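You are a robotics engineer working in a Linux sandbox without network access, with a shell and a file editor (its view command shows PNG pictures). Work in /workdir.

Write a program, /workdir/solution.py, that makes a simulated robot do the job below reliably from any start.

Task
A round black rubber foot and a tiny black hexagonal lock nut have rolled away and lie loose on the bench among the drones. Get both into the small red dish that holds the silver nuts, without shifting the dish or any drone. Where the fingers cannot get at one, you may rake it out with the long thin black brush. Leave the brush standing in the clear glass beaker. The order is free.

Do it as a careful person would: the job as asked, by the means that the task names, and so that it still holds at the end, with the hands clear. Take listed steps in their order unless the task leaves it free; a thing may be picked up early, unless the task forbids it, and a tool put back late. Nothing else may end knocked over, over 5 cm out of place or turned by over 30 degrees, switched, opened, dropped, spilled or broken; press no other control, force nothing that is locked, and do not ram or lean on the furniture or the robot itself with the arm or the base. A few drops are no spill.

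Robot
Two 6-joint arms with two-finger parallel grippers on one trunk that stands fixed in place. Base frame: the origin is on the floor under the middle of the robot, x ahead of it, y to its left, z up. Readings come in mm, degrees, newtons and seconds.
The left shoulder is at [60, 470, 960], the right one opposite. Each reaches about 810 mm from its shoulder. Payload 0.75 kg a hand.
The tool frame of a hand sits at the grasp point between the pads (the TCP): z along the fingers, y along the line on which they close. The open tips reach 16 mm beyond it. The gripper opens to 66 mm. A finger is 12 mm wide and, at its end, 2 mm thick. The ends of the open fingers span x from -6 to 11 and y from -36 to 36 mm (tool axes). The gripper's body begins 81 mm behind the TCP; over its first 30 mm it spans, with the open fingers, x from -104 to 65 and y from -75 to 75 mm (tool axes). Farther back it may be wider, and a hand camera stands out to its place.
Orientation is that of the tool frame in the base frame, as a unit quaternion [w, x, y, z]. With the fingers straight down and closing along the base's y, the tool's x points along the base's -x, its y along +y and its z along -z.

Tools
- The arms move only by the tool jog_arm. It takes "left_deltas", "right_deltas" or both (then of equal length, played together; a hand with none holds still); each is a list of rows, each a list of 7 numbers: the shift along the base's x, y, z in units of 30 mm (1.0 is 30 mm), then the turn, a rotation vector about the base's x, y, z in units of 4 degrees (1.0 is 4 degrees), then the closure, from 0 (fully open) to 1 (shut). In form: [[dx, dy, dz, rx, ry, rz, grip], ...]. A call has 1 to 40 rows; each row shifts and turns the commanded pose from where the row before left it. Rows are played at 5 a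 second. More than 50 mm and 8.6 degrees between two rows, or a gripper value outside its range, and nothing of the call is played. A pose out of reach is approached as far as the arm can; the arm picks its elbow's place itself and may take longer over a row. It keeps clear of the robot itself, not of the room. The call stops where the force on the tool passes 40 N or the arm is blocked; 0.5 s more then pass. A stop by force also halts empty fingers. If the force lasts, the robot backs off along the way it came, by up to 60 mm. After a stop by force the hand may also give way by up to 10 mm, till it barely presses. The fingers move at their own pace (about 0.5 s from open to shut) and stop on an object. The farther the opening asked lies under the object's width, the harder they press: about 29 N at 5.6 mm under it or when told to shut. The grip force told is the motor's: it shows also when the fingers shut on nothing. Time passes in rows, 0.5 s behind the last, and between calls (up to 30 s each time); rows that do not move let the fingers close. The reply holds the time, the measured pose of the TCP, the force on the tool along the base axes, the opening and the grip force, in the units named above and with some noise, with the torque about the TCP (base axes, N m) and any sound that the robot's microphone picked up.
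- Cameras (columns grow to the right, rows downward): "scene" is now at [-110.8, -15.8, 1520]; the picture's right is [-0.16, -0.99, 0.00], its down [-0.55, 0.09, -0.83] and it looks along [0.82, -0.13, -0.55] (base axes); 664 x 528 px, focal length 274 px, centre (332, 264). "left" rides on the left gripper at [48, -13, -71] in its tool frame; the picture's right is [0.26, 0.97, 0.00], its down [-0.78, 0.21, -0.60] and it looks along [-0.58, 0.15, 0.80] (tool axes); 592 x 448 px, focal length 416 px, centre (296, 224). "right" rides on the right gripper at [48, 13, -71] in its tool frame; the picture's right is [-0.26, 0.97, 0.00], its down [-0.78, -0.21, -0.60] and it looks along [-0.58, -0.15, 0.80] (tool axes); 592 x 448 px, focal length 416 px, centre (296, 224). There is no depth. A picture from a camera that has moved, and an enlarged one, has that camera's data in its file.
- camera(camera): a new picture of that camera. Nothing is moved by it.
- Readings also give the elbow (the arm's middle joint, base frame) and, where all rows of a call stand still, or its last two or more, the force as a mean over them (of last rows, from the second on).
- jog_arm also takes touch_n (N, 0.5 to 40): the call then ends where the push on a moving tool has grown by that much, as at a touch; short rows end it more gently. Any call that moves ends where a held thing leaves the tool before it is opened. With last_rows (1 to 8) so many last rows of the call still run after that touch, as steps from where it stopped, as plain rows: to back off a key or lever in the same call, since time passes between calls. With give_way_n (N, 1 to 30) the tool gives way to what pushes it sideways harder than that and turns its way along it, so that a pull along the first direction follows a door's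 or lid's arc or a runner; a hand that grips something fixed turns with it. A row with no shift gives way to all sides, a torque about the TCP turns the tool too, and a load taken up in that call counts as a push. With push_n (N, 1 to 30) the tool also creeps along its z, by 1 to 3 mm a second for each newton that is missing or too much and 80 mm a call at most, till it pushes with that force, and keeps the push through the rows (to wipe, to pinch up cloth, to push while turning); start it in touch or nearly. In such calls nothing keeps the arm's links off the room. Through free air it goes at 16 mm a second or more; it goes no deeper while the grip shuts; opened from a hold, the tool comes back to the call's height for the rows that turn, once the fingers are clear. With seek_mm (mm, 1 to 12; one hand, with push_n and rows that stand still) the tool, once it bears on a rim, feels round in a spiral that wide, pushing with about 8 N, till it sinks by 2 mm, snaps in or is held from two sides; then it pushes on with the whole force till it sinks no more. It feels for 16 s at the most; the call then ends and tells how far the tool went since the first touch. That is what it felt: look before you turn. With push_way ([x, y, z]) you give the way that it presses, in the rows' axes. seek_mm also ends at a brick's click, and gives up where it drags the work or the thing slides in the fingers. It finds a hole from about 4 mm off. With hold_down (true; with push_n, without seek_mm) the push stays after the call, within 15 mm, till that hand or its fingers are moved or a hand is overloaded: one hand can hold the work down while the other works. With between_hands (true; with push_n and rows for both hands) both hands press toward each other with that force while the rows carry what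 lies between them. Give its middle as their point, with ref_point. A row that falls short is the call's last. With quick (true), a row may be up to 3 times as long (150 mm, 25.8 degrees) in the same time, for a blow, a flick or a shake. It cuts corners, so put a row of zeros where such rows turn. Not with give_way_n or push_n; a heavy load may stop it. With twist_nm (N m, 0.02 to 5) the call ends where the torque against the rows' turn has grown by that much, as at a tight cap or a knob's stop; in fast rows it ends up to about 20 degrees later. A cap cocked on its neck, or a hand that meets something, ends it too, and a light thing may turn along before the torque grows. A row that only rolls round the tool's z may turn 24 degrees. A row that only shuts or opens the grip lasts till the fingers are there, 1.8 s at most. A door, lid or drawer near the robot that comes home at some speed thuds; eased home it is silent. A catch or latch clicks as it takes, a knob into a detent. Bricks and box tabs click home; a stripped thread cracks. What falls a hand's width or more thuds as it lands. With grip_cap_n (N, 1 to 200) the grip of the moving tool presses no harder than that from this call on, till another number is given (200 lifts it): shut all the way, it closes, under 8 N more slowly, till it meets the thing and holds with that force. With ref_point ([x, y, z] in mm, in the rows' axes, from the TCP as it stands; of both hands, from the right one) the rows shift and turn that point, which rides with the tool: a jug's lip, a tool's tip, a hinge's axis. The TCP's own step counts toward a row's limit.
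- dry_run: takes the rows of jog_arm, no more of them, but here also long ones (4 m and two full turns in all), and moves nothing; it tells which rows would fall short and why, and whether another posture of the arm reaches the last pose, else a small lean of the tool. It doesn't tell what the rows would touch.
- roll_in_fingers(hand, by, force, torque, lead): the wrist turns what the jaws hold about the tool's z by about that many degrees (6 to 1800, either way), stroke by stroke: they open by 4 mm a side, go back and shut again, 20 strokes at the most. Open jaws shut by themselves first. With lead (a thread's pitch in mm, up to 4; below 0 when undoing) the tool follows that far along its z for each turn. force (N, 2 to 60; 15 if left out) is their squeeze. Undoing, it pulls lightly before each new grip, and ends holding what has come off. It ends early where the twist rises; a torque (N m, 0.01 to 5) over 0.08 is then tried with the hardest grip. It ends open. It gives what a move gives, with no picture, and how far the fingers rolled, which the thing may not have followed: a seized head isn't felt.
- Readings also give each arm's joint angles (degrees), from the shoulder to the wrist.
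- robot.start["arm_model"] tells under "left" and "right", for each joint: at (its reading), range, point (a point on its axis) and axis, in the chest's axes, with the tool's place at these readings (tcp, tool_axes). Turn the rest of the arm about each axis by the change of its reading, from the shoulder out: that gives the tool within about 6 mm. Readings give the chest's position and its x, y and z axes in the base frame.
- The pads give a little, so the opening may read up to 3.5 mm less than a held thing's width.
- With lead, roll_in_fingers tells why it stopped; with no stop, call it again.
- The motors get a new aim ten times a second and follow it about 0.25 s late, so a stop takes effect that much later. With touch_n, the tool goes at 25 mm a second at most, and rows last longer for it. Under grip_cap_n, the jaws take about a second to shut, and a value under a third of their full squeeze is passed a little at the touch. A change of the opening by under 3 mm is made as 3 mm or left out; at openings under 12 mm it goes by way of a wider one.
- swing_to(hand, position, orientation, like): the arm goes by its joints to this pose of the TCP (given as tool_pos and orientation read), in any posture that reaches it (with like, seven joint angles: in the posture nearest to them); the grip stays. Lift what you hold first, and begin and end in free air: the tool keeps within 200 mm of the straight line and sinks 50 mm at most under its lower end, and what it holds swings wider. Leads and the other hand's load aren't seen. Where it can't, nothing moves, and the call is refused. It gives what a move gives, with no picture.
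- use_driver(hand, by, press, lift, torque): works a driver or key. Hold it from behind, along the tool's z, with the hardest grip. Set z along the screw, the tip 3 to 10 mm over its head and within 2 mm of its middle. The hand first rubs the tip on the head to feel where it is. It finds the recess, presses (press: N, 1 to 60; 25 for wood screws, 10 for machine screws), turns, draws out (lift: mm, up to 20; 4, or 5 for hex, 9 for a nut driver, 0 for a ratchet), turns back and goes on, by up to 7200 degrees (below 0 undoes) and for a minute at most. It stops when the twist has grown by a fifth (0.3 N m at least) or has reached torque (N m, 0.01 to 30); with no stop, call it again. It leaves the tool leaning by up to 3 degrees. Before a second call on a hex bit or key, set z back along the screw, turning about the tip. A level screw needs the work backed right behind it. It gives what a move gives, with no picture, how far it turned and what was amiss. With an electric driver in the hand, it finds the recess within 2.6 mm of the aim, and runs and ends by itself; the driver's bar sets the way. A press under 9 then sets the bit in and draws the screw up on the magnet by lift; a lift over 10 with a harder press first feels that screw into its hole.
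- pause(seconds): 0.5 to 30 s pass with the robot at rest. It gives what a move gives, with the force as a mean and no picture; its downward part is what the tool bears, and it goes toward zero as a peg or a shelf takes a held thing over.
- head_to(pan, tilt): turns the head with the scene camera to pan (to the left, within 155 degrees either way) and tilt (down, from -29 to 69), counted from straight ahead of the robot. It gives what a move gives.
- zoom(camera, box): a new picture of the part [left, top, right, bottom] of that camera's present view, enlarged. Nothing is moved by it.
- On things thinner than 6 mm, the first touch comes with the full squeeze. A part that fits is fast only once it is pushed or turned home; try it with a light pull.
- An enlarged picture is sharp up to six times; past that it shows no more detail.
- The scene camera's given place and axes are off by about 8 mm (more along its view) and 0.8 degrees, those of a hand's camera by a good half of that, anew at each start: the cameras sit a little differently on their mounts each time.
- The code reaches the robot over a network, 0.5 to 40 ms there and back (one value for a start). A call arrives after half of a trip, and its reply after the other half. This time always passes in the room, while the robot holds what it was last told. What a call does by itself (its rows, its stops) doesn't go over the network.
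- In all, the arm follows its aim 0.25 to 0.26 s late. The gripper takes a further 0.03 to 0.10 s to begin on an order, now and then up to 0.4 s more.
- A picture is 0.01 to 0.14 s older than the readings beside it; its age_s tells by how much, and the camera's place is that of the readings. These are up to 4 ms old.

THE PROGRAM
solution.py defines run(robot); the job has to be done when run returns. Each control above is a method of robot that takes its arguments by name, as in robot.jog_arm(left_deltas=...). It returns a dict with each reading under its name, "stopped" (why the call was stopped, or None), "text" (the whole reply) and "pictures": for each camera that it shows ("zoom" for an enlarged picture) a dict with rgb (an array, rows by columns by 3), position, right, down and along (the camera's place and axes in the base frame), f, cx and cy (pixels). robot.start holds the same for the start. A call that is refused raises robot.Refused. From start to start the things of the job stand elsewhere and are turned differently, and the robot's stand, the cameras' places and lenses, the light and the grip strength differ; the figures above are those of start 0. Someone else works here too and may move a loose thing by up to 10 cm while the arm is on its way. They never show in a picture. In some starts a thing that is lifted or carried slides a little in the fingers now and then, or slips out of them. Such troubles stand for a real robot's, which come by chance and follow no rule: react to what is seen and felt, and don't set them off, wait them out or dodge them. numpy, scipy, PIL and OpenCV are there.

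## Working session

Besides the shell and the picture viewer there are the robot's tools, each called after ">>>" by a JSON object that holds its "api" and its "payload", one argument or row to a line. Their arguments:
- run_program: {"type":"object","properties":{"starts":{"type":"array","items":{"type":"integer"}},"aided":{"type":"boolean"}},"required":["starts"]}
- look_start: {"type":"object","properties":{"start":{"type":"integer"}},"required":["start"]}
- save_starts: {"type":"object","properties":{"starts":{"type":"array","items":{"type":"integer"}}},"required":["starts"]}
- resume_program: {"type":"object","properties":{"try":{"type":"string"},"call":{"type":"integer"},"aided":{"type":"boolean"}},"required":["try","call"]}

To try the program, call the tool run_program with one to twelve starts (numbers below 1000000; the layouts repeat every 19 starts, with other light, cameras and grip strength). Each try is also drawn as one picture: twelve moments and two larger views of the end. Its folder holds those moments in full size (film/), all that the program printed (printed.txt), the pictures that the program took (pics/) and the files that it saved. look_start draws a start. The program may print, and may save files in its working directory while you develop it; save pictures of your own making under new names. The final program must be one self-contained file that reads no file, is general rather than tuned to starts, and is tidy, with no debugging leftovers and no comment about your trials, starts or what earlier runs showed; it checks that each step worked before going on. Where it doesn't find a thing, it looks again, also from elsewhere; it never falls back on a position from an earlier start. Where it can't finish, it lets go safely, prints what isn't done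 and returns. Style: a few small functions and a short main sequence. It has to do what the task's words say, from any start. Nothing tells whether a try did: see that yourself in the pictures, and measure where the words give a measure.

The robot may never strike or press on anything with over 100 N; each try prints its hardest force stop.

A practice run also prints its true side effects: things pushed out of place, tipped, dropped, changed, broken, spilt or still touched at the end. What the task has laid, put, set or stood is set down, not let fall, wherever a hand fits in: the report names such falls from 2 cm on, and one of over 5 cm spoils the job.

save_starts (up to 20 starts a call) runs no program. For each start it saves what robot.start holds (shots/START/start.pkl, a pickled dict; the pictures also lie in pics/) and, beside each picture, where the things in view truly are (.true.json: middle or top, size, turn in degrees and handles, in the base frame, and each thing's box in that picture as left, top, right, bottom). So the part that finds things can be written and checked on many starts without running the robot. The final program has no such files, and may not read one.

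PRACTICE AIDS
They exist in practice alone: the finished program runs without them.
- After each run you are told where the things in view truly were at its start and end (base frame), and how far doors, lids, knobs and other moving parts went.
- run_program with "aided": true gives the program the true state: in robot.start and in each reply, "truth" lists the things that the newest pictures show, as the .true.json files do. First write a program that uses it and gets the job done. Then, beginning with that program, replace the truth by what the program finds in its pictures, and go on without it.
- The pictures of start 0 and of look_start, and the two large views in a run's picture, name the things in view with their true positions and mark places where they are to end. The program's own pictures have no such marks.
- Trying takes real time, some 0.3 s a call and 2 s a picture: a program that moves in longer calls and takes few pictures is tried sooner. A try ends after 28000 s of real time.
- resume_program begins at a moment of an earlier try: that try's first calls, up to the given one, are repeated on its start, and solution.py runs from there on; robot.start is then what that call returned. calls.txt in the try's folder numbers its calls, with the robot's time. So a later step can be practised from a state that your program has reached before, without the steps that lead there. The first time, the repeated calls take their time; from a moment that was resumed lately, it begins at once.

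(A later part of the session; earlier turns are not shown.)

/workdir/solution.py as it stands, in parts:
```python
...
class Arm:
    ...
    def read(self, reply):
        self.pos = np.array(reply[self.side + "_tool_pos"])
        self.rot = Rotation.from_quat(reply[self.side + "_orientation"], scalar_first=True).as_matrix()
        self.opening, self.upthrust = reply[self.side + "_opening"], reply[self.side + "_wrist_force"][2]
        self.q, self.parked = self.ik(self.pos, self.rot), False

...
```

View /tmp/a.png

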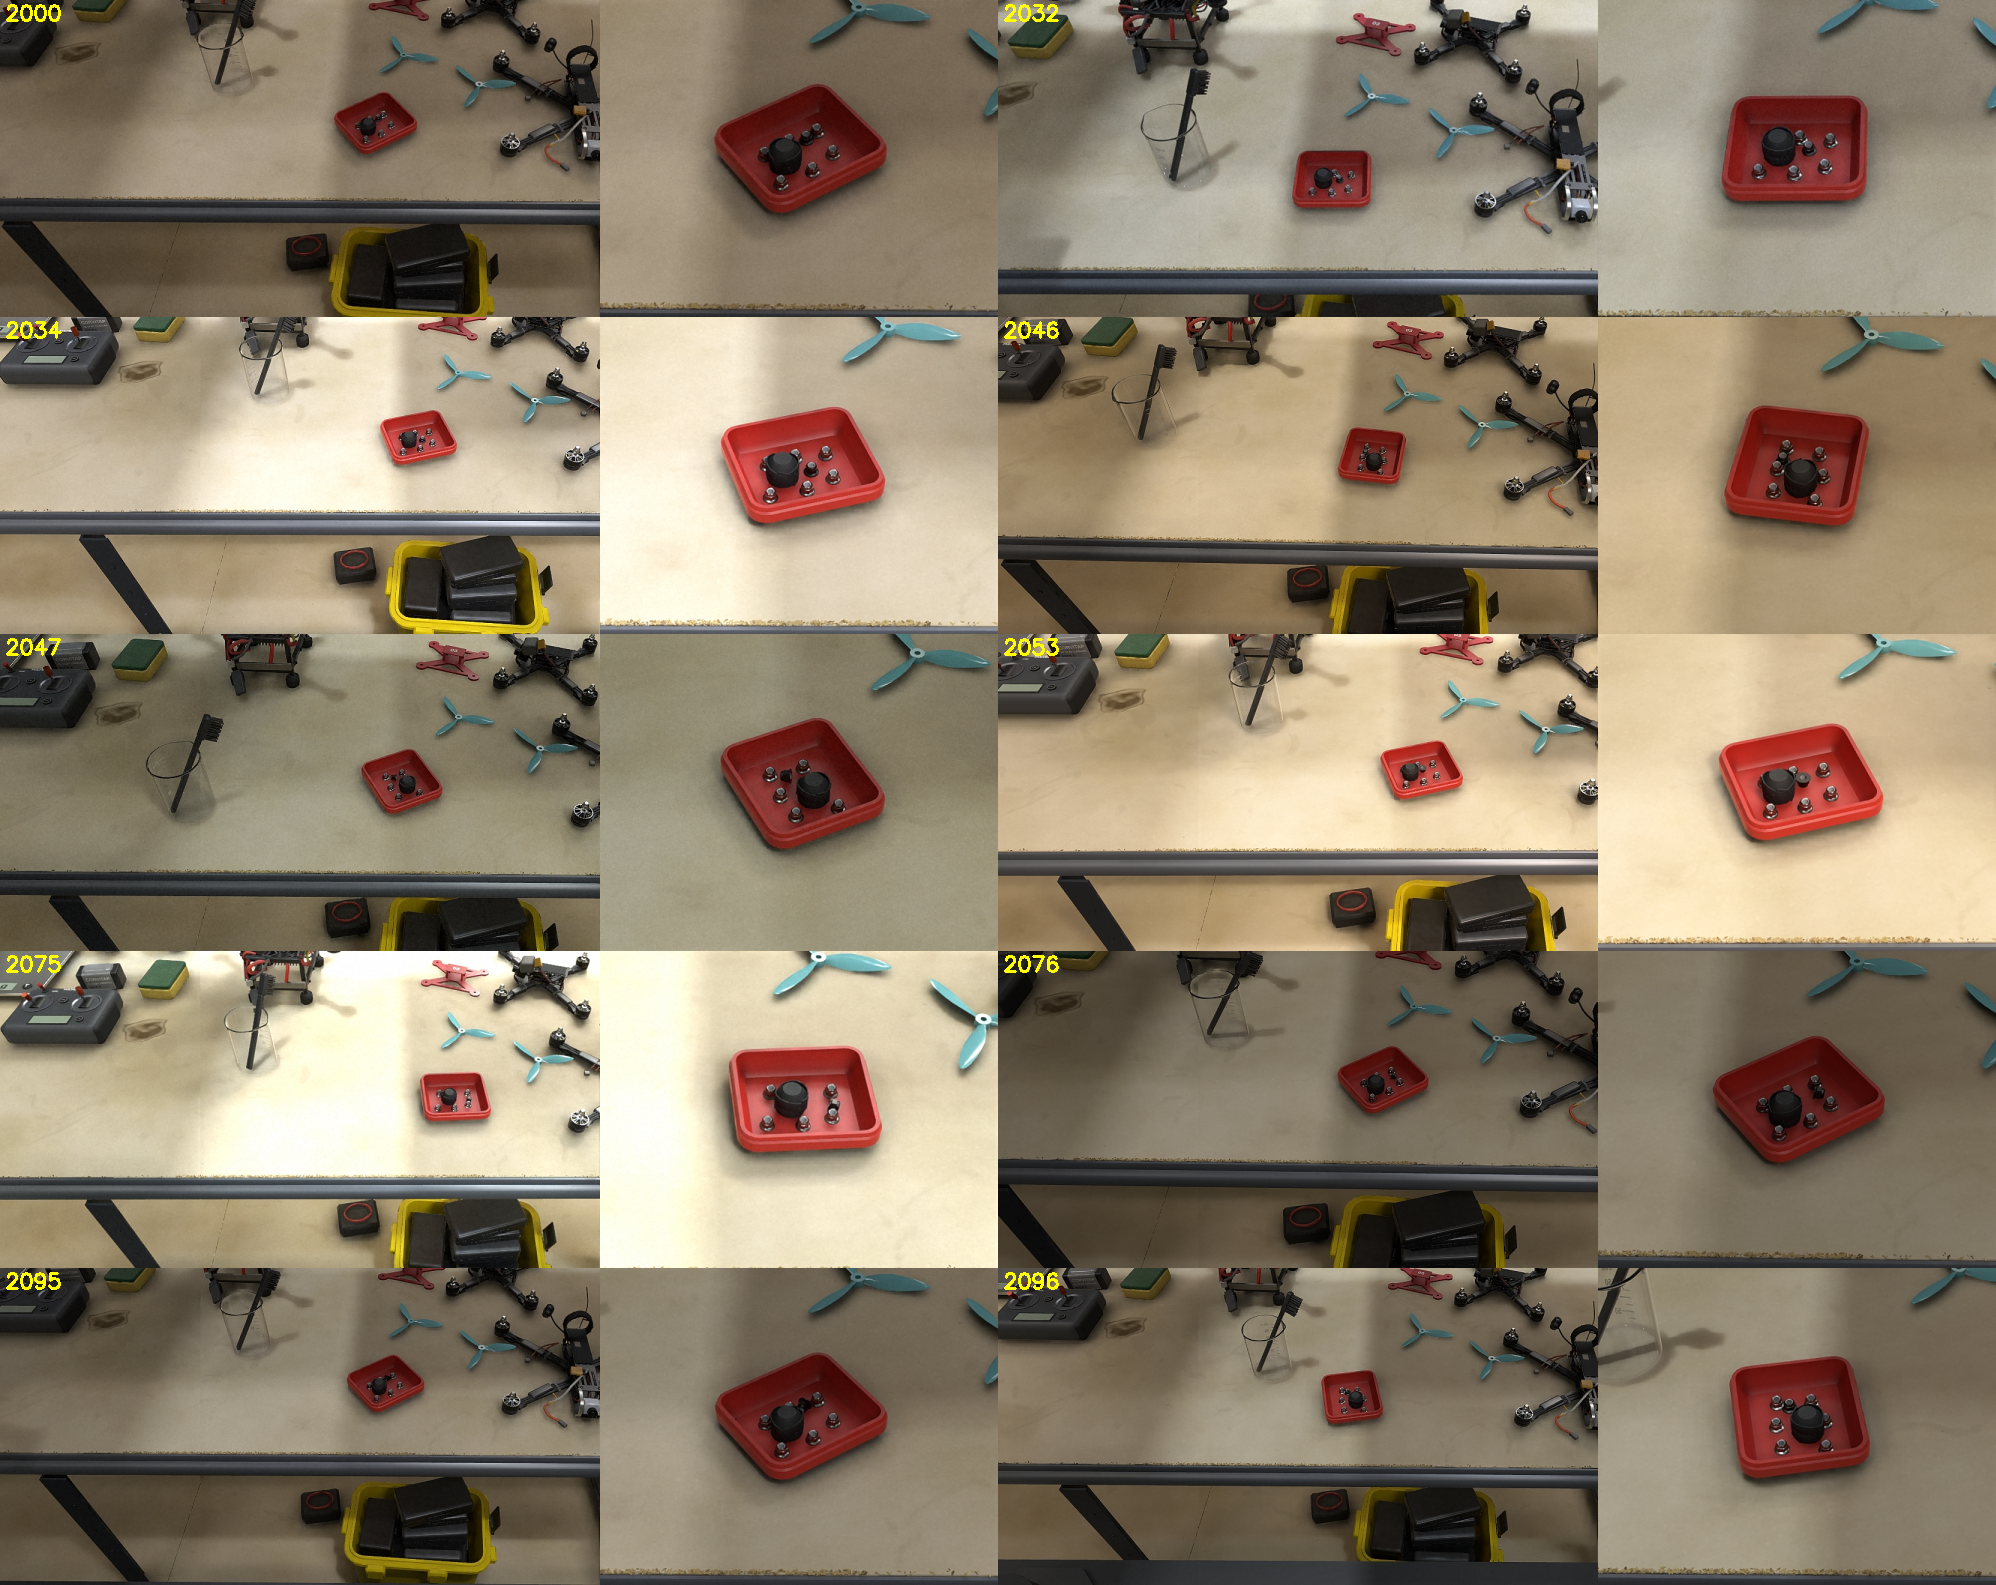

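```bash
cd /workdir; sed -n '/^def snap/,/^def patches/p' solution.py; grep -n -i -E "open\(|pickle|truth|dbg|import |print\(|start [0-9]|trial" solution.py; python - <<'E'
import ast,re
src=open('/workdir/solution.py').read();tree=ast.parse(src)
names=[n.name for n in ast.walk(tree) if isinstance(n,(ast.FunctionDef,ast.ClassDef))]
names+=[t.id for n in tree.body if isinstance(n,ast.Assign) for x in n.targets for t in ast.walk(x) if isinstance(t,ast.Name)]
print('unused:',[n for n in names if len(re.findall(r'\b'+n+r'\b',src))<2])
print('longest:',sorted([(n.end_lineno-n.lineno+1,n.name) for n in ast.walk(tree) if isinstance(n,ast.FunctionDef)])[-5:])
E
```

```text
def snap(robot, camera, box=None):
    """A new picture or enlargement. Where the camera's first picture shows a strong colour cast, that is taken out."""
    reply = robot.camera(camera=camera) if box is None else robot.zoom(camera=camera, box=np.round(box, 2).tolist())
    picture = reply["pictures"][camera if box is None else "zoom"]
    first = robot.start["pictures"][camera]["rgb"][::4, ::4].reshape(-1, 3) + 14.0     # 14 offsets the tone curve
    first = first[(first.max(axis=1) > 55) & (first.max(axis=1) < 260)]
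    cast = np.median(first / first[:, 1:2], axis=0) / ROOM_TINT
    if cast.max() < 1.28 * cast.min():
        return picture
    levels = np.maximum((picture["rgb"] + 14.0) / cast - 14, 0) / BENCH_TINT
    _, middle, top = np.split(np.sort(levels, axis=2), 3, axis=2)
    unclipped = np.maximum(top, 2 * levels - middle)        # a clipped colour is truly stronger than it reads
    return dict(picture, rgb=np.where(picture["rgb"] > 245, unclipped, levels) * BENCH_TINT)


def head_view(robot):
    """The head camera's picture, and the bench top in it enlarged in three parts that are set side by side."""
    whole = View(snap(robot, "scene"))
    top, (width, height) = whole.project(np.array([730, 0, RIM]))[1], whole.size * 5 / 16
    parts = [snap(robot, "scene", [left, top, left + width, top + height])
             for left in whole.size[0] / 2 + width * np.array([-1.5, -0.5, 0.5])]
    view = View(dict(parts[0], rgb=np.hstack([part["rgb"] for part in parts])))
    labels = cv2.connectedComponents(np.uint8(view.bare), connectivity=4)[1]
    bench = labels == np.bincount(labels[labels > 0], minlength=2)[1:].argmax() + 1
    return whole, view.keep(np.maximum.accumulate(bench[::-1])[::-1])


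def close_up(robot, camera, view, point, half):
    """An enlargement of the camera's view that reaches half millimetres to either side of the point."""
    size = view.size * min(2 * half * view.scale(point) / view.size[0], 1)
    corner = np.clip(view.project(point) - size / 2, 0, view.size - size)
    near = View(snap(robot, camera, np.r_[corner, corner + size]))
    near.eye = view.eye
    return near


def patches(view, mask, z):
6:from collections import namedtuple
7:from itertools import product
9:import cv2
10:import numpy as np
11:from scipy.optimize import least_squares
12:from scipy.spatial import ConvexHull, KDTree
13:from scipy.spatial.transform import Rotation
685:                print("Trouble:", trouble)
1074:            print("Trouble:", trouble)
1079:    print("Not done: " + ", ".join(undone) if undone else "All done.")
unused: ['run']
longest: [(19, '__init__'), (19, 'close_in'), (19, 'plan_brush'), (21, 'bring'), (23, 'fit_dish')]
```

>>> {"api": "run_program", "payload": {
  "starts": [146,147,148,149,150,151,152,153,154,155,156,157]
}}

```text
start 146: the program ran to its end; ended at 210 s after 169 calls; force stops 0; side effects: none; picture: runs/063_start146/film.png
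truly, at the start (base frame, mm): rubber foot middle [326.0, -104.0, 911.0], turned 49.0 degrees; nut dish middle [460.0, 38.0, 911.0], turned -8.0 degrees; flux brush middle [347.0, 152.0, 906.0], turned -90.0 degrees; lab beaker middle [512.0, 404.0, 947.0], turned -37.0 degrees; cargo drone tracking ball middle [362.0, -509.0, 1109.0], turned 178.0 degrees; cargo drone tracking ball middle [361.0, -493.0, 1076.0], turned 178.0 degrees; screw-on propeller middle [323.0, -425.0, 1000.0], turned -90.0 degrees; cargo drone motor middle [329.0, -436.0, 987.0], turned to -0.0 degrees (shut 0.0, open 360.0); propeller nut middle [362.0, -418.0, 938.0], turned -90.0 degrees; cargo drone middle [439.0, -578.0, 1000.0], turned 178.0 degrees; long-range drone motor middle [362.0, -418.0, 920.0], turned to 0.0 degrees (shut 0.0, open 360.0); screw-on propeller middle [535.0, -432.0, 1000.0], turned -90.0 degrees; screw-on propeller middle [310.0, -720.0, 1000.0], turned -90.0 degrees; cargo drone motor middle [541.0, -443.0, 987.0], turned to -0.0 degrees (shut 0.0, open 360.0); cargo drone tracking ball middle [567.0, -536.0, 1000.0], turned 178.0 degrees; spare nut middle [440.0, 56.0, 906.0], turned 8.0 degrees
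truly, at the end (base frame, mm): rubber foot middle [446.0, 39.0, 913.0], turned 53.0 degrees; nut dish middle [460.0, 38.0, 911.0], turned -8.0 degrees; lock nut middle [474.0, 43.0, 906.0], turned -126.0 degrees; flux brush middle [525.0, 383.0, 971.0], turned 128.0 degrees; lab beaker middle [512.0, 404.0, 947.0], turned -37.0 degrees; cargo drone tracking ball middle [362.0, -509.0, 1109.0], turned 178.0 degrees; cargo drone tracking ball middle [361.0, -493.0, 1076.0], turned 178.0 degrees; screw-on propeller middle [323.0, -425.0, 1000.0], turned -90.0 degrees; cargo drone motor middle [329.0, -436.0, 987.0], turned to -0.0 degrees (shut 0.0, open 360.0); propeller nut middle [362.0, -418.0, 938.0], turned -90.0 degrees; long-range drone motor middle [362.0, -418.0, 920.0], turned to 0.0 degrees (shut 0.0, open 360.0); cargo drone middle [439.0, -578.0, 1000.0], turned 178.0 degrees; screw-on propeller middle [535.0, -432.0, 1000.0], turned -90.0 degrees; screw-on propeller middle [310.0, -720.0, 1000.0], turned -90.0 degrees; cargo drone motor middle [541.0, -443.0, 987.0], turned to -0.0 degrees (shut 0.0, open 360.0); cargo drone motor middle [320.0, -713.0, 987.0], turned to -0.0 degrees (shut 0.0, open 360.0)
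truly, parts that move: cargo drone motor turns from 0 (shut) to 360 (open) degrees: -0 at the start, -0 to -0 on the way, -0 at the end; long-range drone motor turns from 0 (shut) to 360 (open) degrees: 0 at the start, 0 to 0 on the way, 0 at the end; cargo drone motor turns from 0 (shut) to 360 (open) degrees: -0 at the start, -0 to -0 on the way, -0 at the end; cargo drone motor turns from 0 (shut) to 360 (open) degrees: -0 at the start, -0 to -0 on the way, -0 at the end; long-range drone motor turns from 0 (shut) to 360 (open) degrees: 0 at the start, 0 to 0 on the way, 0 at the end; cargo drone motor turns from 0 (shut) to 360 (open) degrees: -0 at the start, -0 to -0 on the way, -0 at the end; long-range drone motor turns from 0 (shut) to 360 (open) degrees: 0 at the start, 0 to 0 on the way, 0 at the end; long-range drone motor turns from 0 (shut) to 360 (open) degrees: 0 at the start, 0 to 0 on the way, 0 at the end
Trouble: the lock nut is no longer before the fingers
All done.

start 147: the program ran to its end; ended at 255 s after 213 calls; force stops 0; side effects: none; picture: runs/063_start147/film.png
truly, at the start (base frame, mm): rubber foot middle [375.0, -159.0, 911.0], turned -148.0 degrees; nut dish middle [462.0, -17.0, 911.0], turned 26.0 degrees; lock nut middle [360.0, -313.0, 904.0], turned -70.0 degrees; flux brush middle [347.0, 52.0, 906.0], turned -90.0 degrees; lab beaker middle [419.0, 290.0, 947.0], turned 156.0 degrees; propeller nut middle [391.0, -275.0, 938.0], turned -90.0 degrees; long-range drone motor middle [391.0, -275.0, 920.0], turned to 0.0 degrees (shut 0.0, open 360.0); spare nut middle [444.0, -45.0, 906.0], turned 46.0 degrees; spare nut middle [469.0, -34.0, 906.0], turned 50.0 degrees; calibration key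 middle [605.0, 563.0, 945.0], slid to -0.0 (shut 0.0, open 2.0); propeller middle [532.0, -241.0, 904.0], turned 157.0 degrees; pitch stick middle [653.0, 571.0, 969.0], turned to 0.0 degrees (shut 0.0, open 24.0); scout drone motor middle [695.0, 359.0, 1059.0], turned to -0.0 degrees (shut 0.0, open 360.0); roll gimbal middle [653.0, 571.0, 936.0], turned to -0.0 degrees (shut 0.0, open 24.0); long-range drone middle [485.0, -405.0, 945.0], turned -94.0 degrees; throttle stick middle [640.0, 659.0, 966.0], turned to -24.0 degrees (shut -24.0, open 24.0)
truly, at the end (base frame, mm): rubber foot middle [445.0, -29.0, 913.0], turned -145.0 degrees; nut dish middle [462.0, -17.0, 911.0], turned 26.0 degrees; lock nut middle [463.0, -21.0, 906.0], turned 133.0 degrees; flux brush middle [428.0, 270.0, 971.0], turned 119.0 degrees; lab beaker middle [419.0, 290.0, 947.0], turned 156.0 degrees; cargo drone tracking ball middle [362.0, -609.0, 1109.0], turned 178.0 degrees; cargo drone tracking ball middle [361.0, -593.0, 1076.0], turned 178.0 degrees; screw-on propeller middle [323.0, -525.0, 1000.0], turned -90.0 degrees; cargo drone motor middle [329.0, -536.0, 987.0], turned to -0.0 degrees (shut 0.0, open 360.0); propeller nut middle [362.0, -518.0, 938.0], turned -90.0 degrees; long-range drone motor middle [362.0, -518.0, 920.0], turned to 0.0 degrees (shut 0.0, open 360.0); propeller nut middle [391.0, -275.0, 938.0], turned -90.0 degrees; long-range drone motor middle [391.0, -275.0, 920.0], turned to 0.0 degrees (shut 0.0, open 360.0); screw-on propeller middle [535.0, -532.0, 1000.0], turned -90.0 degrees; long-range drone middle [485.0, -405.0, 945.0], turned -94.0 degrees; cargo drone motor middle [541.0, -543.0, 987.0], turned to -0.0 degrees (shut 0.0, open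 360.0)
truly, parts that move: long-range drone motor turns from 0 (shut) to 360 (open) degrees: 0 at the start, 0 to 0 on the way, 0 at the end; calibration key slides from 0 (shut) to 2 (open) mm: -0 at the start, -0 to -0 on the way, -0 at the end; pitch stick turns from 0 (shut) to 24 (open) degrees: 0 at the start, 0 to 0 on the way, 0 at the end; scout drone motor turns from 0 (shut) to 360 (open) degrees: -0 at the start, -0 to -0 on the way, -0 at the end; roll gimbal turns from 0 (shut) to 24 (open) degrees: -0 at the start, -0 to -0 on the way, -0 at the end; throttle stick turns from -24 (shut) to 24 (open) degrees: -24 at the start, -24 to -24 on the way, -24 at the end; long-range drone motor turns from 0 (shut) to 360 (open) degrees: 0 at the start, 0 to 0 on the way, 0 at the end; long-range drone motor turns from 0 (shut) to 360 (open) degrees: 0 at the start, 0 to 0 on the way, 0 at the end
Trouble: stopped in row 12 (right hand): the held thing left the tool; the commanded pose is now the measured one
Trouble: the lock nut is no longer before the fingers
All done.

start 148: the program ran to its end; ended at 201 s after 156 calls; force stops 0; side effects: none; picture: runs/063_start148/film.png
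truly, at the start (base frame, mm): rubber foot middle [372.0, -36.0, 911.0], turned 43.0 degrees; nut dish middle [480.0, -70.0, 911.0], turned -90.0 degrees; lock nut middle [360.0, -263.0, 904.0], turned -70.0 degrees; flux brush middle [347.0, 102.0, 906.0], turned -90.0 degrees; lab beaker middle [556.0, 158.0, 947.0], turned 157.0 degrees; propeller nut middle [391.0, -225.0, 938.0], turned -90.0 degrees; long-range drone motor middle [391.0, -225.0, 920.0], turned to 0.0 degrees (shut 0.0, open 360.0); spare nut middle [461.0, -68.0, 906.0], turned -67.0 degrees; spare nut middle [468.0, -91.0, 906.0], turned -84.0 degrees; spare nut middle [494.0, -94.0, 906.0], turned -55.0 degrees; spare nut middle [497.0, -71.0, 906.0], turned -41.0 degrees; propeller middle [531.0, -191.0, 904.0], turned 157.0 degrees; long-range drone middle [484.0, -355.0, 945.0], turned -94.0 degrees; screw-on propeller middle [323.0, -475.0, 1000.0], turned -90.0 degrees; cargo drone motor middle [329.0, -486.0, 987.0], turned to -0.0 degrees (shut 0.0, open 360.0); propeller nut middle [590.0, -236.0, 938.0], turned -90.0 degrees
truly, at the end (base frame, mm): rubber foot middle [476.0, -54.0, 913.0], turned -7.0 degrees; nut dish middle [480.0, -70.0, 911.0], turned -90.0 degrees; lock nut middle [480.0, -84.0, 906.0], turned 108.0 degrees; flux brush middle [556.0, 138.0, 976.0], turned 117.0 degrees; lab beaker middle [556.0, 158.0, 947.0], turned 157.0 degrees; cargo drone tracking ball middle [361.0, -559.0, 1109.0], turned 178.0 degrees; cargo drone tracking ball middle [361.0, -543.0, 1076.0], turned 178.0 degrees; screw-on propeller middle [323.0, -475.0, 1000.0], turned -90.0 degrees; cargo drone motor middle [329.0, -486.0, 987.0], turned to -0.0 degrees (shut 0.0, open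 360.0); propeller nut middle [361.0, -468.0, 938.0], turned -90.0 degrees; long-range drone motor middle [361.0, -468.0, 920.0], turned to 0.0 degrees (shut 0.0, open 360.0); cargo drone middle [439.0, -628.0, 1000.0], turned 178.0 degrees; screw-on propeller middle [535.0, -482.0, 1000.0], turned -90.0 degrees; cargo drone motor middle [541.0, -493.0, 987.0], turned to -0.0 degrees (shut 0.0, open 360.0); propeller nut middle [391.0, -225.0, 938.0], turned -90.0 degrees; long-range drone middle [484.0, -355.0, 945.0], turned -94.0 degrees
truly, parts that move: long-range drone motor turns from 0 (shut) to 360 (open) degrees: 0 at the start, 0 to 0 on the way, 0 at the end; cargo drone motor turns from 0 (shut) to 360 (open) degrees: -0 at the start, -0 to -0 on the way, -0 at the end; cargo drone motor turns from 0 (shut) to 360 (open) degrees: -0 at the start, -0 to -0 on the way, -0 at the end; long-range drone motor turns from 0 (shut) to 360 (open) degrees: 0 at the start, 0 to 0 on the way, 0 at the end; cargo drone motor turns from 0 (shut) to 360 (open) degrees: -0 at the start, -0 to -0 on the way, -0 at the end; long-range drone motor turns from 0 (shut) to 360 (open) degrees: 0 at the start, 0 to 0 on the way, 0 at the end; long-range drone motor turns from 0 (shut) to 360 (open) degrees: 0 at the start, 0 to 0 on the way, 0 at the end; long-range drone motor turns from 0 (shut) to 360 (open) degrees: 0 at the start, 0 to 0 on the way, 0 at the end
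All done.

start 149: the program ran to its end; ended at 196 s after 153 calls; force stops 0; side effects: none; picture: runs/063_start149/film.png
truly, at the start (base frame, mm): rubber foot middle [404.0, 45.0, 911.0], turned 117.0 degrees; nut dish middle [480.0, -20.0, 911.0], turned -90.0 degrees; lock nut middle [360.0, -213.0, 904.0], turned -70.0 degrees; flux brush middle [347.0, 152.0, 906.0], turned -90.0 degrees; lab beaker middle [419.0, 135.0, 947.0], turned 99.0 degrees; propeller nut middle [391.0, -175.0, 938.0], turned -90.0 degrees; long-range drone motor middle [391.0, -175.0, 920.0], turned to 0.0 degrees (shut 0.0, open 360.0); spare nut middle [468.0, -41.0, 906.0], turned -84.0 degrees; spare nut middle [461.0, -18.0, 906.0], turned -67.0 degrees; spare nut middle [494.0, -44.0, 906.0], turned -55.0 degrees; spare nut middle [497.0, -21.0, 906.0], turned -41.0 degrees; spare nut middle [496.0, 2.0, 906.0], turned -75.0 degrees; screw-on propeller middle [323.0, -425.0, 1000.0], turned -90.0 degrees; long-range drone middle [484.0, -305.0, 945.0], turned -94.0 degrees; cargo drone motor middle [329.0, -436.0, 987.0], turned to -0.0 degrees (shut 0.0, open 360.0); propeller middle [531.0, -141.0, 904.0], turned 157.0 degrees
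truly, at the end (base frame, mm): rubber foot middle [477.0, -7.0, 913.0], turned 98.0 degrees; nut dish middle [480.0, -20.0, 911.0], turned -90.0 degrees; lock nut middle [491.0, -27.0, 906.0], turned -144.0 degrees; flux brush middle [415.0, 110.0, 973.0], turned 105.0 degrees; lab beaker middle [420.0, 135.0, 947.0], turned 98.0 degrees; cargo drone tracking ball middle [361.0, -509.0, 1109.0], turned 178.0 degrees; cargo drone tracking ball middle [361.0, -493.0, 1076.0], turned 178.0 degrees; screw-on propeller middle [323.0, -425.0, 1000.0], turned -90.0 degrees; cargo drone motor middle [329.0, -436.0, 987.0], turned to -0.0 degrees (shut 0.0, open 360.0); propeller nut middle [361.0, -418.0, 938.0], turned -90.0 degrees; long-range drone motor middle [361.0, -418.0, 920.0], turned to 0.0 degrees (shut 0.0, open 360.0); cargo drone middle [439.0, -578.0, 1000.0], turned 178.0 degrees; screw-on propeller middle [535.0, -432.0, 1000.0], turned -90.0 degrees; screw-on propeller middle [310.0, -720.0, 1000.0], turned -90.0 degrees; cargo drone motor middle [541.0, -443.0, 987.0], turned to -0.0 degrees (shut 0.0, open 360.0); cargo drone tracking ball middle [567.0, -536.0, 1000.0], turned 178.0 degrees
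truly, parts that move: long-range drone motor turns from 0 (shut) to 360 (open) degrees: 0 at the start, 0 to 0 on the way, 0 at the end; cargo drone motor turns from 0 (shut) to 360 (open) degrees: -0 at the start, -0 to -0 on the way, -0 at the end; cargo drone motor turns from 0 (shut) to 360 (open) degrees: -0 at the start, -0 to -0 on the way, -0 at the end; cargo drone motor turns from 0 (shut) to 360 (open) degrees: -0 at the start, -0 to -0 on the way, -0 at the end; long-range drone motor turns from 0 (shut) to 360 (open) degrees: 0 at the start, 0 to 0 on the way, 0 at the end; long-range drone motor turns from 0 (shut) to 360 (open) degrees: 0 at the start, 0 to 0 on the way, 0 at the end; long-range drone motor turns from 0 (shut) to 360 (open) degrees: 0 at the start, 0 to 0 on the way, 0 at the end; long-range drone motor turns from 0 (shut) to 360 (open) degrees: 0 at the start, 0 to 0 on the way, 0 at the end
All done.

start 150: the program ran to its end; ended at 211 s after 167 calls; force stops 0; side effects: none; picture: runs/063_start150/film.png
truly, at the start (base frame, mm): rubber foot middle [324.0, -52.0, 911.0], turned 154.0 degrees; nut dish middle [447.0, 22.0, 911.0], turned 159.0 degrees; flux brush middle [347.0, 102.0, 906.0], turned -90.0 degrees; lab beaker middle [398.0, 318.0, 947.0], turned -74.0 degrees; cargo drone tracking ball middle [362.0, -559.0, 1109.0], turned 178.0 degrees; cargo drone tracking ball middle [361.0, -543.0, 1076.0], turned 178.0 degrees; screw-on propeller middle [323.0, -475.0, 1000.0], turned -90.0 degrees; cargo drone motor middle [329.0, -486.0, 987.0], turned to -0.0 degrees (shut 0.0, open 360.0); propeller nut middle [362.0, -468.0, 938.0], turned -90.0 degrees; long-range drone motor middle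 [362.0, -468.0, 920.0], turned to 0.0 degrees (shut 0.0, open 360.0); cargo drone middle [439.0, -628.0, 1000.0], turned 178.0 degrees; screw-on propeller middle [535.0, -482.0, 1000.0], turned -90.0 degrees; cargo drone motor middle [541.0, -493.0, 987.0], turned to -0.0 degrees (shut 0.0, open 360.0); long-range drone middle [485.0, -355.0, 945.0], turned -94.0 degrees; cargo drone tracking ball middle [567.0, -586.0, 1000.0], turned 178.0 degrees; spare nut middle [432.0, 41.0, 906.0], turned 165.0 degrees
truly, at the end (base frame, mm): rubber foot middle [463.0, 15.0, 913.0], turned 158.0 degrees; nut dish middle [447.0, 22.0, 911.0], turned 159.0 degrees; lock nut middle [444.0, 39.0, 906.0], turned -153.0 degrees; flux brush middle [417.0, 303.0, 971.0], turned 152.0 degrees; lab beaker middle [397.0, 318.0, 947.0], turned -74.0 degrees; cargo drone tracking ball middle [362.0, -559.0, 1109.0], turned 178.0 degrees; cargo drone tracking ball middle [361.0, -543.0, 1076.0], turned 178.0 degrees; screw-on propeller middle [323.0, -475.0, 1000.0], turned -90.0 degrees; cargo drone motor middle [329.0, -486.0, 987.0], turned to -0.0 degrees (shut 0.0, open 360.0); propeller nut middle [362.0, -468.0, 938.0], turned -90.0 degrees; long-range drone motor middle [362.0, -468.0, 920.0], turned to 0.0 degrees (shut 0.0, open 360.0); cargo drone middle [439.0, -628.0, 1000.0], turned 178.0 degrees; screw-on propeller middle [535.0, -482.0, 1000.0], turned -90.0 degrees; cargo drone motor middle [541.0, -493.0, 987.0], turned to -0.0 degrees (shut 0.0, open 360.0); propeller nut middle [391.0, -225.0, 938.0], turned -90.0 degrees; long-range drone middle [485.0, -355.0, 945.0], turned -94.0 degrees
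truly, parts that move: cargo drone motor turns from 0 (shut) to 360 (open) degrees: -0 at the start, -0 to -0 on the way, -0 at the end; long-range drone motor turns from 0 (shut) to 360 (open) degrees: 0 at the start, 0 to 0 on the way, 0 at the end; cargo drone motor turns from 0 (shut) to 360 (open) degrees: -0 at the start, -0 to -0 on the way, -0 at the end; long-range drone motor turns from 0 (shut) to 360 (open) degrees: 0 at the start, 0 to 0 on the way, 0 at the end; long-range drone motor turns from 0 (shut) to 360 (open) degrees: 0 at the start, 0 to 0 on the way, 0 at the end; cargo drone motor turns from 0 (shut) to 360 (open) degrees: -0 at the start, -0 to -0 on the way, -0 at the end; long-range drone motor turns from 0 (shut) to 360 (open) degrees: 0 at the start, 0 to 0 on the way, 0 at the end; box clasp turns from 0 (shut) to 120 (open) degrees: 0 at the start, 0 to 0 on the way, 0 at the end
All done.

start 151: the program ran to its end; ended at 223 s after 178 calls; force stops 0; side effects: none; picture: runs/063_start151/film.png
truly, at the start (base frame, mm): rubber foot middle [363.0, -22.0, 911.0], turned 38.0 degrees; nut dish middle [390.0, 81.0, 911.0], turned -89.0 degrees; flux brush middle [297.0, 202.0, 906.0], turned -90.0 degrees; lab beaker middle [418.0, 295.0, 947.0], turned -112.0 degrees; cargo drone tracking ball middle [312.0, -459.0, 1109.0], turned 178.0 degrees; cargo drone tracking ball middle [311.0, -443.0, 1076.0], turned 178.0 degrees; screw-on propeller middle [273.0, -375.0, 1000.0], turned -90.0 degrees; cargo drone motor middle [279.0, -386.0, 987.0], turned to -0.0 degrees (shut 0.0, open 360.0); cargo drone middle [389.0, -528.0, 1000.0], turned 178.0 degrees; screw-on propeller middle [260.0, -670.0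, 1000.0], turned -90.0 degrees; screw-on propeller middle [485.0, -382.0, 1000.0], turned -90.0 degrees; long-range drone motor middle [312.0, -368.0, 920.0], turned to 0.0 degrees (shut 0.0, open 360.0); cargo drone motor middle [270.0, -663.0, 987.0], turned to -0.0 degrees (shut 0.0, open 360.0); cargo drone motor middle [491.0, -393.0, 987.0], turned to -0.0 degrees (shut 0.0, open 360.0); cargo drone tracking ball middle [517.0, -486.0, 1000.0], turned 178.0 degrees; propeller nut middle [502.0, -386.0, 938.0], turned -90.0 degrees
truly, at the end (base frame, mm): rubber foot middle [390.0, 94.0, 913.0], turned 98.0 degrees; nut dish middle [390.0, 81.0, 911.0], turned -89.0 degrees; lock nut middle [410.0, 71.0, 906.0], turned -151.0 degrees; flux brush middle [430.0, 274.0, 975.0], turned 150.0 degrees; lab beaker middle [418.0, 295.0, 947.0], turned -112.0 degrees; cargo drone tracking ball middle [312.0, -459.0, 1109.0], turned 178.0 degrees; cargo drone tracking ball middle [311.0, -443.0, 1076.0], turned 178.0 degrees; screw-on propeller middle [273.0, -375.0, 1000.0], turned -90.0 degrees; cargo drone motor middle [279.0, -386.0, 987.0], turned to -0.0 degrees (shut 0.0, open 360.0); cargo drone middle [389.0, -528.0, 1000.0], turned 178.0 degrees; long-range drone motor middle [312.0, -368.0, 920.0], turned to 0.0 degrees (shut 0.0, open 360.0); screw-on propeller middle [260.0, -670.0, 1000.0], turned -90.0 degrees; screw-on propeller middle [485.0, -382.0, 1000.0], turned -90.0 degrees; cargo drone motor middle [270.0, -663.0, 987.0], turned to -0.0 degrees (shut 0.0, open 360.0); cargo drone motor middle [491.0, -393.0, 987.0], turned to -0.0 degrees (shut 0.0, open 360.0); cargo drone tracking ball middle [517.0, -486.0, 1000.0], turned 178.0 degrees
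truly, parts that move: cargo drone motor turns from 0 (shut) to 360 (open) degrees: -0 at the start, -0 to -0 on the way, -0 at the end; long-range drone motor turns from 0 (shut) to 360 (open) degrees: 0 at the start, 0 to 0 on the way, 0 at the end; cargo drone motor turns from 0 (shut) to 360 (open) degrees: -0 at the start, -0 to -0 on the way, -0 at the end; cargo drone motor turns from 0 (shut) to 360 (open) degrees: -0 at the start, -0 to -0 on the way, -0 at the end; long-range drone motor turns from 0 (shut) to 360 (open) degrees: 0 at the start, 0 to 0 on the way, 0 at the end; long-range drone motor turns from 0 (shut) to 360 (open) degrees: 0 at the start, 0 to 0 on the way, 0 at the end; long-range drone motor turns from 0 (shut) to 360 (open) degrees: 0 at the start, 0 to 0 on the way, 0 at the end; cargo drone motor turns from 0 (shut) to 360 (open) degrees: -0 at the start, -0 to -0 on the way, -0 at the end
Trouble: the lock nut is no longer before the fingers
All done.

start 152: the program ran to its end; ended at 203 s after 156 calls; force stops 0; side effects: none; picture: runs/063_start152/film.png
truly, at the start (base frame, mm): rubber foot middle [480.0, -165.0, 911.0], turned -97.0 degrees; nut dish middle [513.0, -24.0, 911.0], turned 171.0 degrees; lock nut middle [410.0, -263.0, 904.0], turned -70.0 degrees; flux brush middle [397.0, 102.0, 906.0], turned -90.0 degrees; lab beaker middle [582.0, 111.0, 947.0], turned -136.0 degrees; propeller nut middle [441.0, -225.0, 938.0], turned -90.0 degrees; long-range drone motor middle [441.0, -225.0, 920.0], turned to 0.0 degrees (shut 0.0, open 360.0); spare nut middle [487.0, -34.0, 906.0], turned -154.0 degrees; spare nut middle [494.0, -9.0, 906.0], turned 177.0 degrees; spare nut middle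 [510.0, -41.0, 906.0], turned -140.0 degrees; spare nut middle [518.0, -6.0, 906.0], turned -166.0 degrees; spare nut middle [533.0, -43.0, 906.0], turned -174.0 degrees; spare nut middle [544.0, -12.0, 906.0], turned -170.0 degrees; screw-on propeller middle [373.0, -475.0, 1000.0], turned -90.0 degrees; cargo drone motor middle [379.0, -486.0, 987.0], turned to -0.0 degrees (shut 0.0, open 360.0); long-range drone middle [534.0, -355.0, 945.0], turned -94.0 degrees
truly, at the end (base frame, mm): rubber foot middle [522.0, -23.0, 913.0], turned -83.0 degrees; nut dish middle [513.0, -24.0, 911.0], turned 171.0 degrees; lock nut middle [506.0, -18.0, 906.0], turned -39.0 degrees; flux brush middle [577.0, 89.0, 977.0], turned 108.0 degrees; lab beaker middle [582.0, 111.0, 947.0], turned -136.0 degrees; cargo drone tracking ball middle [411.0, -559.0, 1109.0], turned 178.0 degrees; cargo drone tracking ball middle [411.0, -543.0, 1076.0], turned 178.0 degrees; screw-on propeller middle [373.0, -475.0, 1000.0], turned -90.0 degrees; cargo drone motor middle [379.0, -486.0, 987.0], turned to -0.0 degrees (shut 0.0, open 360.0); propeller nut middle [411.0, -468.0, 938.0], turned -90.0 degrees; long-range drone motor middle [411.0, -468.0, 920.0], turned to 0.0 degrees (shut 0.0, open 360.0); cargo drone middle [489.0, -628.0, 1000.0], turned 178.0 degrees; propeller nut middle [441.0, -225.0, 938.0], turned -90.0 degrees; screw-on propeller middle [585.0, -482.0, 1000.0], turned -90.0 degrees; cargo drone motor middle [591.0, -493.0, 987.0], turned to -0.0 degrees (shut 0.0, open 360.0); long-range drone motor middle [441.0, -225.0, 920.0], turned to 0.0 degrees (shut 0.0, open 360.0)
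truly, parts that move: long-range drone motor turns from 0 (shut) to 360 (open) degrees: 0 at the start, 0 to 0 on the way, 0 at the end; cargo drone motor turns from 0 (shut) to 360 (open) degrees: -0 at the start, -0 to -0 on the way, -0 at the end; cargo drone motor turns from 0 (shut) to 360 (open) degrees: -0 at the start, -0 to -0 on the way, -0 at the end; long-range drone motor turns from 0 (shut) to 360 (open) degrees: 0 at the start, 0 to 0 on the way, 0 at the end; cargo drone motor turns from 0 (shut) to 360 (open) degrees: -0 at the start, -0 to -0 on the way, -0 at the end; long-range drone motor turns from 0 (shut) to 360 (open) degrees: 0 at the start, 0 to 0 on the way, 0 at the end; cargo drone motor turns from 0 (shut) to 360 (open) degrees: -0 at the start, -0 to -0 on the way, -0 at the end; long-range drone motor turns from 0 (shut) to 360 (open) degrees: 0 at the start, 0 to 0 on the way, 0 at the end
All done.

start 153: the program ran to its end; ended at 187 s after 149 calls; force stops 0; side effects: none; picture: runs/063_start153/film.png
truly, at the start (base frame, mm): rubber foot middle [453.0, -201.0, 911.0], turned 180.0 degrees; nut dish middle [494.0, -38.0, 911.0], turned -73.0 degrees; flux brush middle [397.0, 52.0, 906.0], turned -90.0 degrees; lab beaker middle [624.0, 220.0, 947.0], turned 159.0 degrees; propeller nut middle [441.0, -275.0, 938.0], turned -90.0 degrees; long-range drone motor middle [441.0, -275.0, 920.0], turned to 0.0 degrees (shut 0.0, open 360.0); spare nut middle [476.0, -42.0, 906.0], turned -50.0 degrees; spare nut middle [488.0, -62.0, 906.0], turned -67.0 degrees; spare nut middle [470.0, -16.0, 906.0], turned -54.0 degrees; spare nut middle [514.0, -57.0, 906.0], turned -38.0 degrees; spare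 nut middle [510.0, -34.0, 906.0], turned -24.0 degrees; spare nut middle [502.0, -12.0, 906.0], turned -58.0 degrees; calibration key middle [655.0, 563.0, 945.0], slid to -0.0 (shut 0.0, open 2.0)
truly, at the end (base frame, mm): rubber foot middle [485.0, -25.0, 913.0], turned -166.0 degrees; nut dish middle [494.0, -38.0, 911.0], turned -73.0 degrees; lock nut middle [494.0, -45.0, 906.0], turned -75.0 degrees; flux brush middle [629.0, 199.0, 971.0], turned 113.0 degrees; lab beaker middle [624.0, 221.0, 947.0], turned 158.0 degrees; cargo drone tracking ball middle [411.0, -609.0, 1109.0], turned 178.0 degrees; cargo drone tracking ball middle [411.0, -593.0, 1076.0], turned 178.0 degrees; screw-on propeller middle [373.0, -525.0, 1000.0], turned -90.0 degrees; cargo drone motor middle [379.0, -536.0, 987.0], turned to -0.0 degrees (shut 0.0, open 360.0); propeller nut middle [411.0, -518.0, 938.0], turned -90.0 degrees; long-range drone motor middle [411.0, -518.0, 920.0], turned to 0.0 degrees (shut 0.0, open 360.0); propeller nut middle [441.0, -275.0, 938.0], turned -90.0 degrees; long-range drone motor middle [441.0, -275.0, 920.0], turned to 0.0 degrees (shut 0.0, open 360.0); long-range drone middle [534.0, -405.0, 945.0], turned -94.0 degrees; screw-on propeller middle [585.0, -532.0, 1000.0], turned -90.0 degrees; cargo drone middle [489.0, -678.0, 1000.0], turned 178.0 degrees
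truly, parts that move: long-range drone motor turns from 0 (shut) to 360 (open) degrees: 0 at the start, 0 to 0 on the way, 0 at the end; calibration key slides from 0 (shut) to 2 (open) mm: -0 at the start, -0 to -0 on the way, -0 at the end; cargo drone motor turns from 0 (shut) to 360 (open) degrees: -0 at the start, -0 to -0 on the way, -0 at the end; long-range drone motor turns from 0 (shut) to 360 (open) degrees: 0 at the start, 0 to 0 on the way, 0 at the end; long-range drone motor turns from 0 (shut) to 360 (open) degrees: 0 at the start, 0 to 0 on the way, 0 at the end; cargo drone motor turns from 0 (shut) to 360 (open) degrees: -0 at the start, -0 to -0 on the way, -0 at the end; cargo drone motor turns from 0 (shut) to 360 (open) degrees: -0 at the start, -0 to -0 on the way, -0 at the end; long-range drone motor turns from 0 (shut) to 360 (open) degrees: 0 at the start, 0 to 0 on the way, 0 at the end
All done.

start 154: the program ran to its end; ended at 213 s after 178 calls; force stops 0; side effects: none; picture: runs/063_start154/film.png
truly, at the start (base frame, mm): rubber foot middle [389.0, -117.0, 911.0], turned -82.0 degrees; nut dish middle [480.0, -120.0, 911.0], turned -90.0 degrees; lock nut middle [360.0, -313.0, 904.0], turned -70.0 degrees; flux brush middle [347.0, 52.0, 906.0], turned -90.0 degrees; lab beaker middle [434.0, 258.0, 947.0], turned 36.0 degrees; long-range drone motor middle [391.0, -275.0, 920.0], turned to 0.0 degrees (shut 0.0, open 360.0); spare nut middle [461.0, -118.0, 906.0], turned -67.0 degrees; spare nut middle [463.0, -92.0, 906.0], turned -71.0 degrees; spare nut middle [468.0, -141.0, 906.0], turned -84.0 degrees; spare nut middle [494.0, -144.0, 906.0], turned -55.0 degrees; spare nut middle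 [496.0, -98.0, 906.0], turned -75.0 degrees; spare nut middle [497.0, -121.0, 906.0], turned -41.0 degrees; calibration key middle [605.0, 563.0, 945.0], slid to -0.0 (shut 0.0, open 2.0); propeller middle [531.0, -241.0, 904.0], turned 157.0 degrees; pitch stick middle [653.0, 571.0, 969.0], turned to 0.0 degrees (shut 0.0, open 24.0); scout drone motor middle [695.0, 359.0, 1059.0], turned to -0.0 degrees (shut 0.0, open 360.0)
truly, at the end (base frame, mm): rubber foot middle [476.0, -107.0, 913.0], turned -124.0 degrees; nut dish middle [480.0, -120.0, 911.0], turned -90.0 degrees; lock nut middle [479.0, -135.0, 906.0], turned -79.0 degrees; flux brush middle [442.0, 232.0, 985.0], turned 129.0 degrees; lab beaker middle [434.0, 258.0, 947.0], turned 36.0 degrees; cargo drone tracking ball middle [361.0, -609.0, 1109.0], turned 178.0 degrees; cargo drone tracking ball middle [361.0, -593.0, 1076.0], turned 178.0 degrees; screw-on propeller middle [323.0, -525.0, 1000.0], turned -90.0 degrees; cargo drone motor middle [329.0, -536.0, 987.0], turned to -0.0 degrees (shut 0.0, open 360.0); propeller nut middle [361.0, -518.0, 938.0], turned -90.0 degrees; long-range drone motor middle [361.0, -518.0, 920.0], turned to 0.0 degrees (shut 0.0, open 360.0); propeller nut middle [391.0, -275.0, 938.0], turned -90.0 degrees; long-range drone motor middle [391.0, -275.0, 920.0], turned to 0.0 degrees (shut 0.0, open 360.0); long-range drone middle [484.0, -405.0, 945.0], turned -94.0 degrees; screw-on propeller middle [535.0, -532.0, 1000.0], turned -90.0 degrees; cargo drone motor middle [541.0, -543.0, 987.0], turned to -0.0 degrees (shut 0.0, open 360.0)
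truly, parts that move: long-range drone motor turns from 0 (shut) to 360 (open) degrees: 0 at the start, 0 to 0 on the way, 0 at the end; calibration key slides from 0 (shut) to 2 (open) mm: -0 at the start, -0 to -0 on the way, -0 at the end; pitch stick turns from 0 (shut) to 24 (open) degrees: 0 at the start, 0 to 0 on the way, 0 at the end; scout drone motor turns from 0 (shut) to 360 (open) degrees: -0 at the start, -0 to -0 on the way, -0 at the end; cargo drone motor turns from 0 (shut) to 360 (open) degrees: -0 at the start, -0 to -0 on the way, -0 at the end; long-range drone motor turns from 0 (shut) to 360 (open) degrees: 0 at the start, 0 to 0 on the way, 0 at the end; long-range drone motor turns from 0 (shut) to 360 (open) degrees: 0 at the start, 0 to 0 on the way, 0 at the end; cargo drone motor turns from 0 (shut) to 360 (open) degrees: -0 at the start, -0 to -0 on the way, -0 at the end
Trouble: the lock nut is no longer before the fingers
All done.

start 155: the program ran to its end; ended at 190 s after 152 calls; force stops 0; side effects: none; picture: runs/063_start155/film.png
truly, at the start (base frame, mm): rubber foot middle [320.0, 4.0, 911.0], turned 52.0 degrees; nut dish middle [449.0, 69.0, 911.0], turned -46.0 degrees; flux brush middle [347.0, 152.0, 906.0], turned -90.0 degrees; lab beaker middle [434.0, 396.0, 947.0], turned -10.0 degrees; cargo drone tracking ball middle [362.0, -509.0, 1109.0], turned 178.0 degrees; cargo drone tracking ball middle [361.0, -493.0, 1076.0], turned 178.0 degrees; screw-on propeller middle [323.0, -425.0, 1000.0], turned -90.0 degrees; cargo drone motor middle [329.0, -436.0, 987.0], turned to -0.0 degrees (shut 0.0, open 360.0); propeller nut middle [362.0, -418.0, 938.0], turned -90.0 degrees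; cargo drone middle [439.0, -578.0, 1000.0], turned 178.0 degrees; long-range drone motor middle [362.0, -418.0, 920.0], turned to 0.0 degrees (shut 0.0, open 360.0); screw-on propeller middle [535.0, -432.0, 1000.0], turned -90.0 degrees; screw-on propeller middle [310.0, -720.0, 1000.0], turned -90.0 degrees; cargo drone motor middle [541.0, -443.0, 987.0], turned to -0.0 degrees (shut 0.0, open 360.0); cargo drone tracking ball middle [567.0, -536.0, 1000.0], turned 178.0 degrees; propeller nut middle [552.0, -436.0, 938.0], turned -90.0 degrees
truly, at the end (base frame, mm): rubber foot middle [437.0, 81.0, 913.0], turned 61.0 degrees; nut dish middle [449.0, 69.0, 911.0], turned -46.0 degrees; lock nut middle [463.0, 65.0, 906.0], turned -78.0 degrees; flux brush middle [452.0, 379.0, 971.0], turned 136.0 degrees; lab beaker middle [434.0, 396.0, 947.0], turned -10.0 degrees; cargo drone tracking ball middle [362.0, -509.0, 1109.0], turned 178.0 degrees; cargo drone tracking ball middle [361.0, -493.0, 1076.0], turned 178.0 degrees; screw-on propeller middle [323.0, -425.0, 1000.0], turned -90.0 degrees; cargo drone motor middle [329.0, -436.0, 987.0], turned to -0.0 degrees (shut 0.0, open 360.0); propeller nut middle [362.0, -418.0, 938.0], turned -90.0 degrees; long-range drone motor middle [362.0, -418.0, 920.0], turned to 0.0 degrees (shut 0.0, open 360.0); cargo drone middle [439.0, -578.0, 1000.0], turned 178.0 degrees; screw-on propeller middle [535.0, -432.0, 1000.0], turned -90.0 degrees; screw-on propeller middle [310.0, -720.0, 1000.0], turned -90.0 degrees; cargo drone motor middle [541.0, -443.0, 987.0], turned to -0.0 degrees (shut 0.0, open 360.0); cargo drone motor middle [320.0, -713.0, 987.0], turned to -0.0 degrees (shut 0.0, open 360.0)
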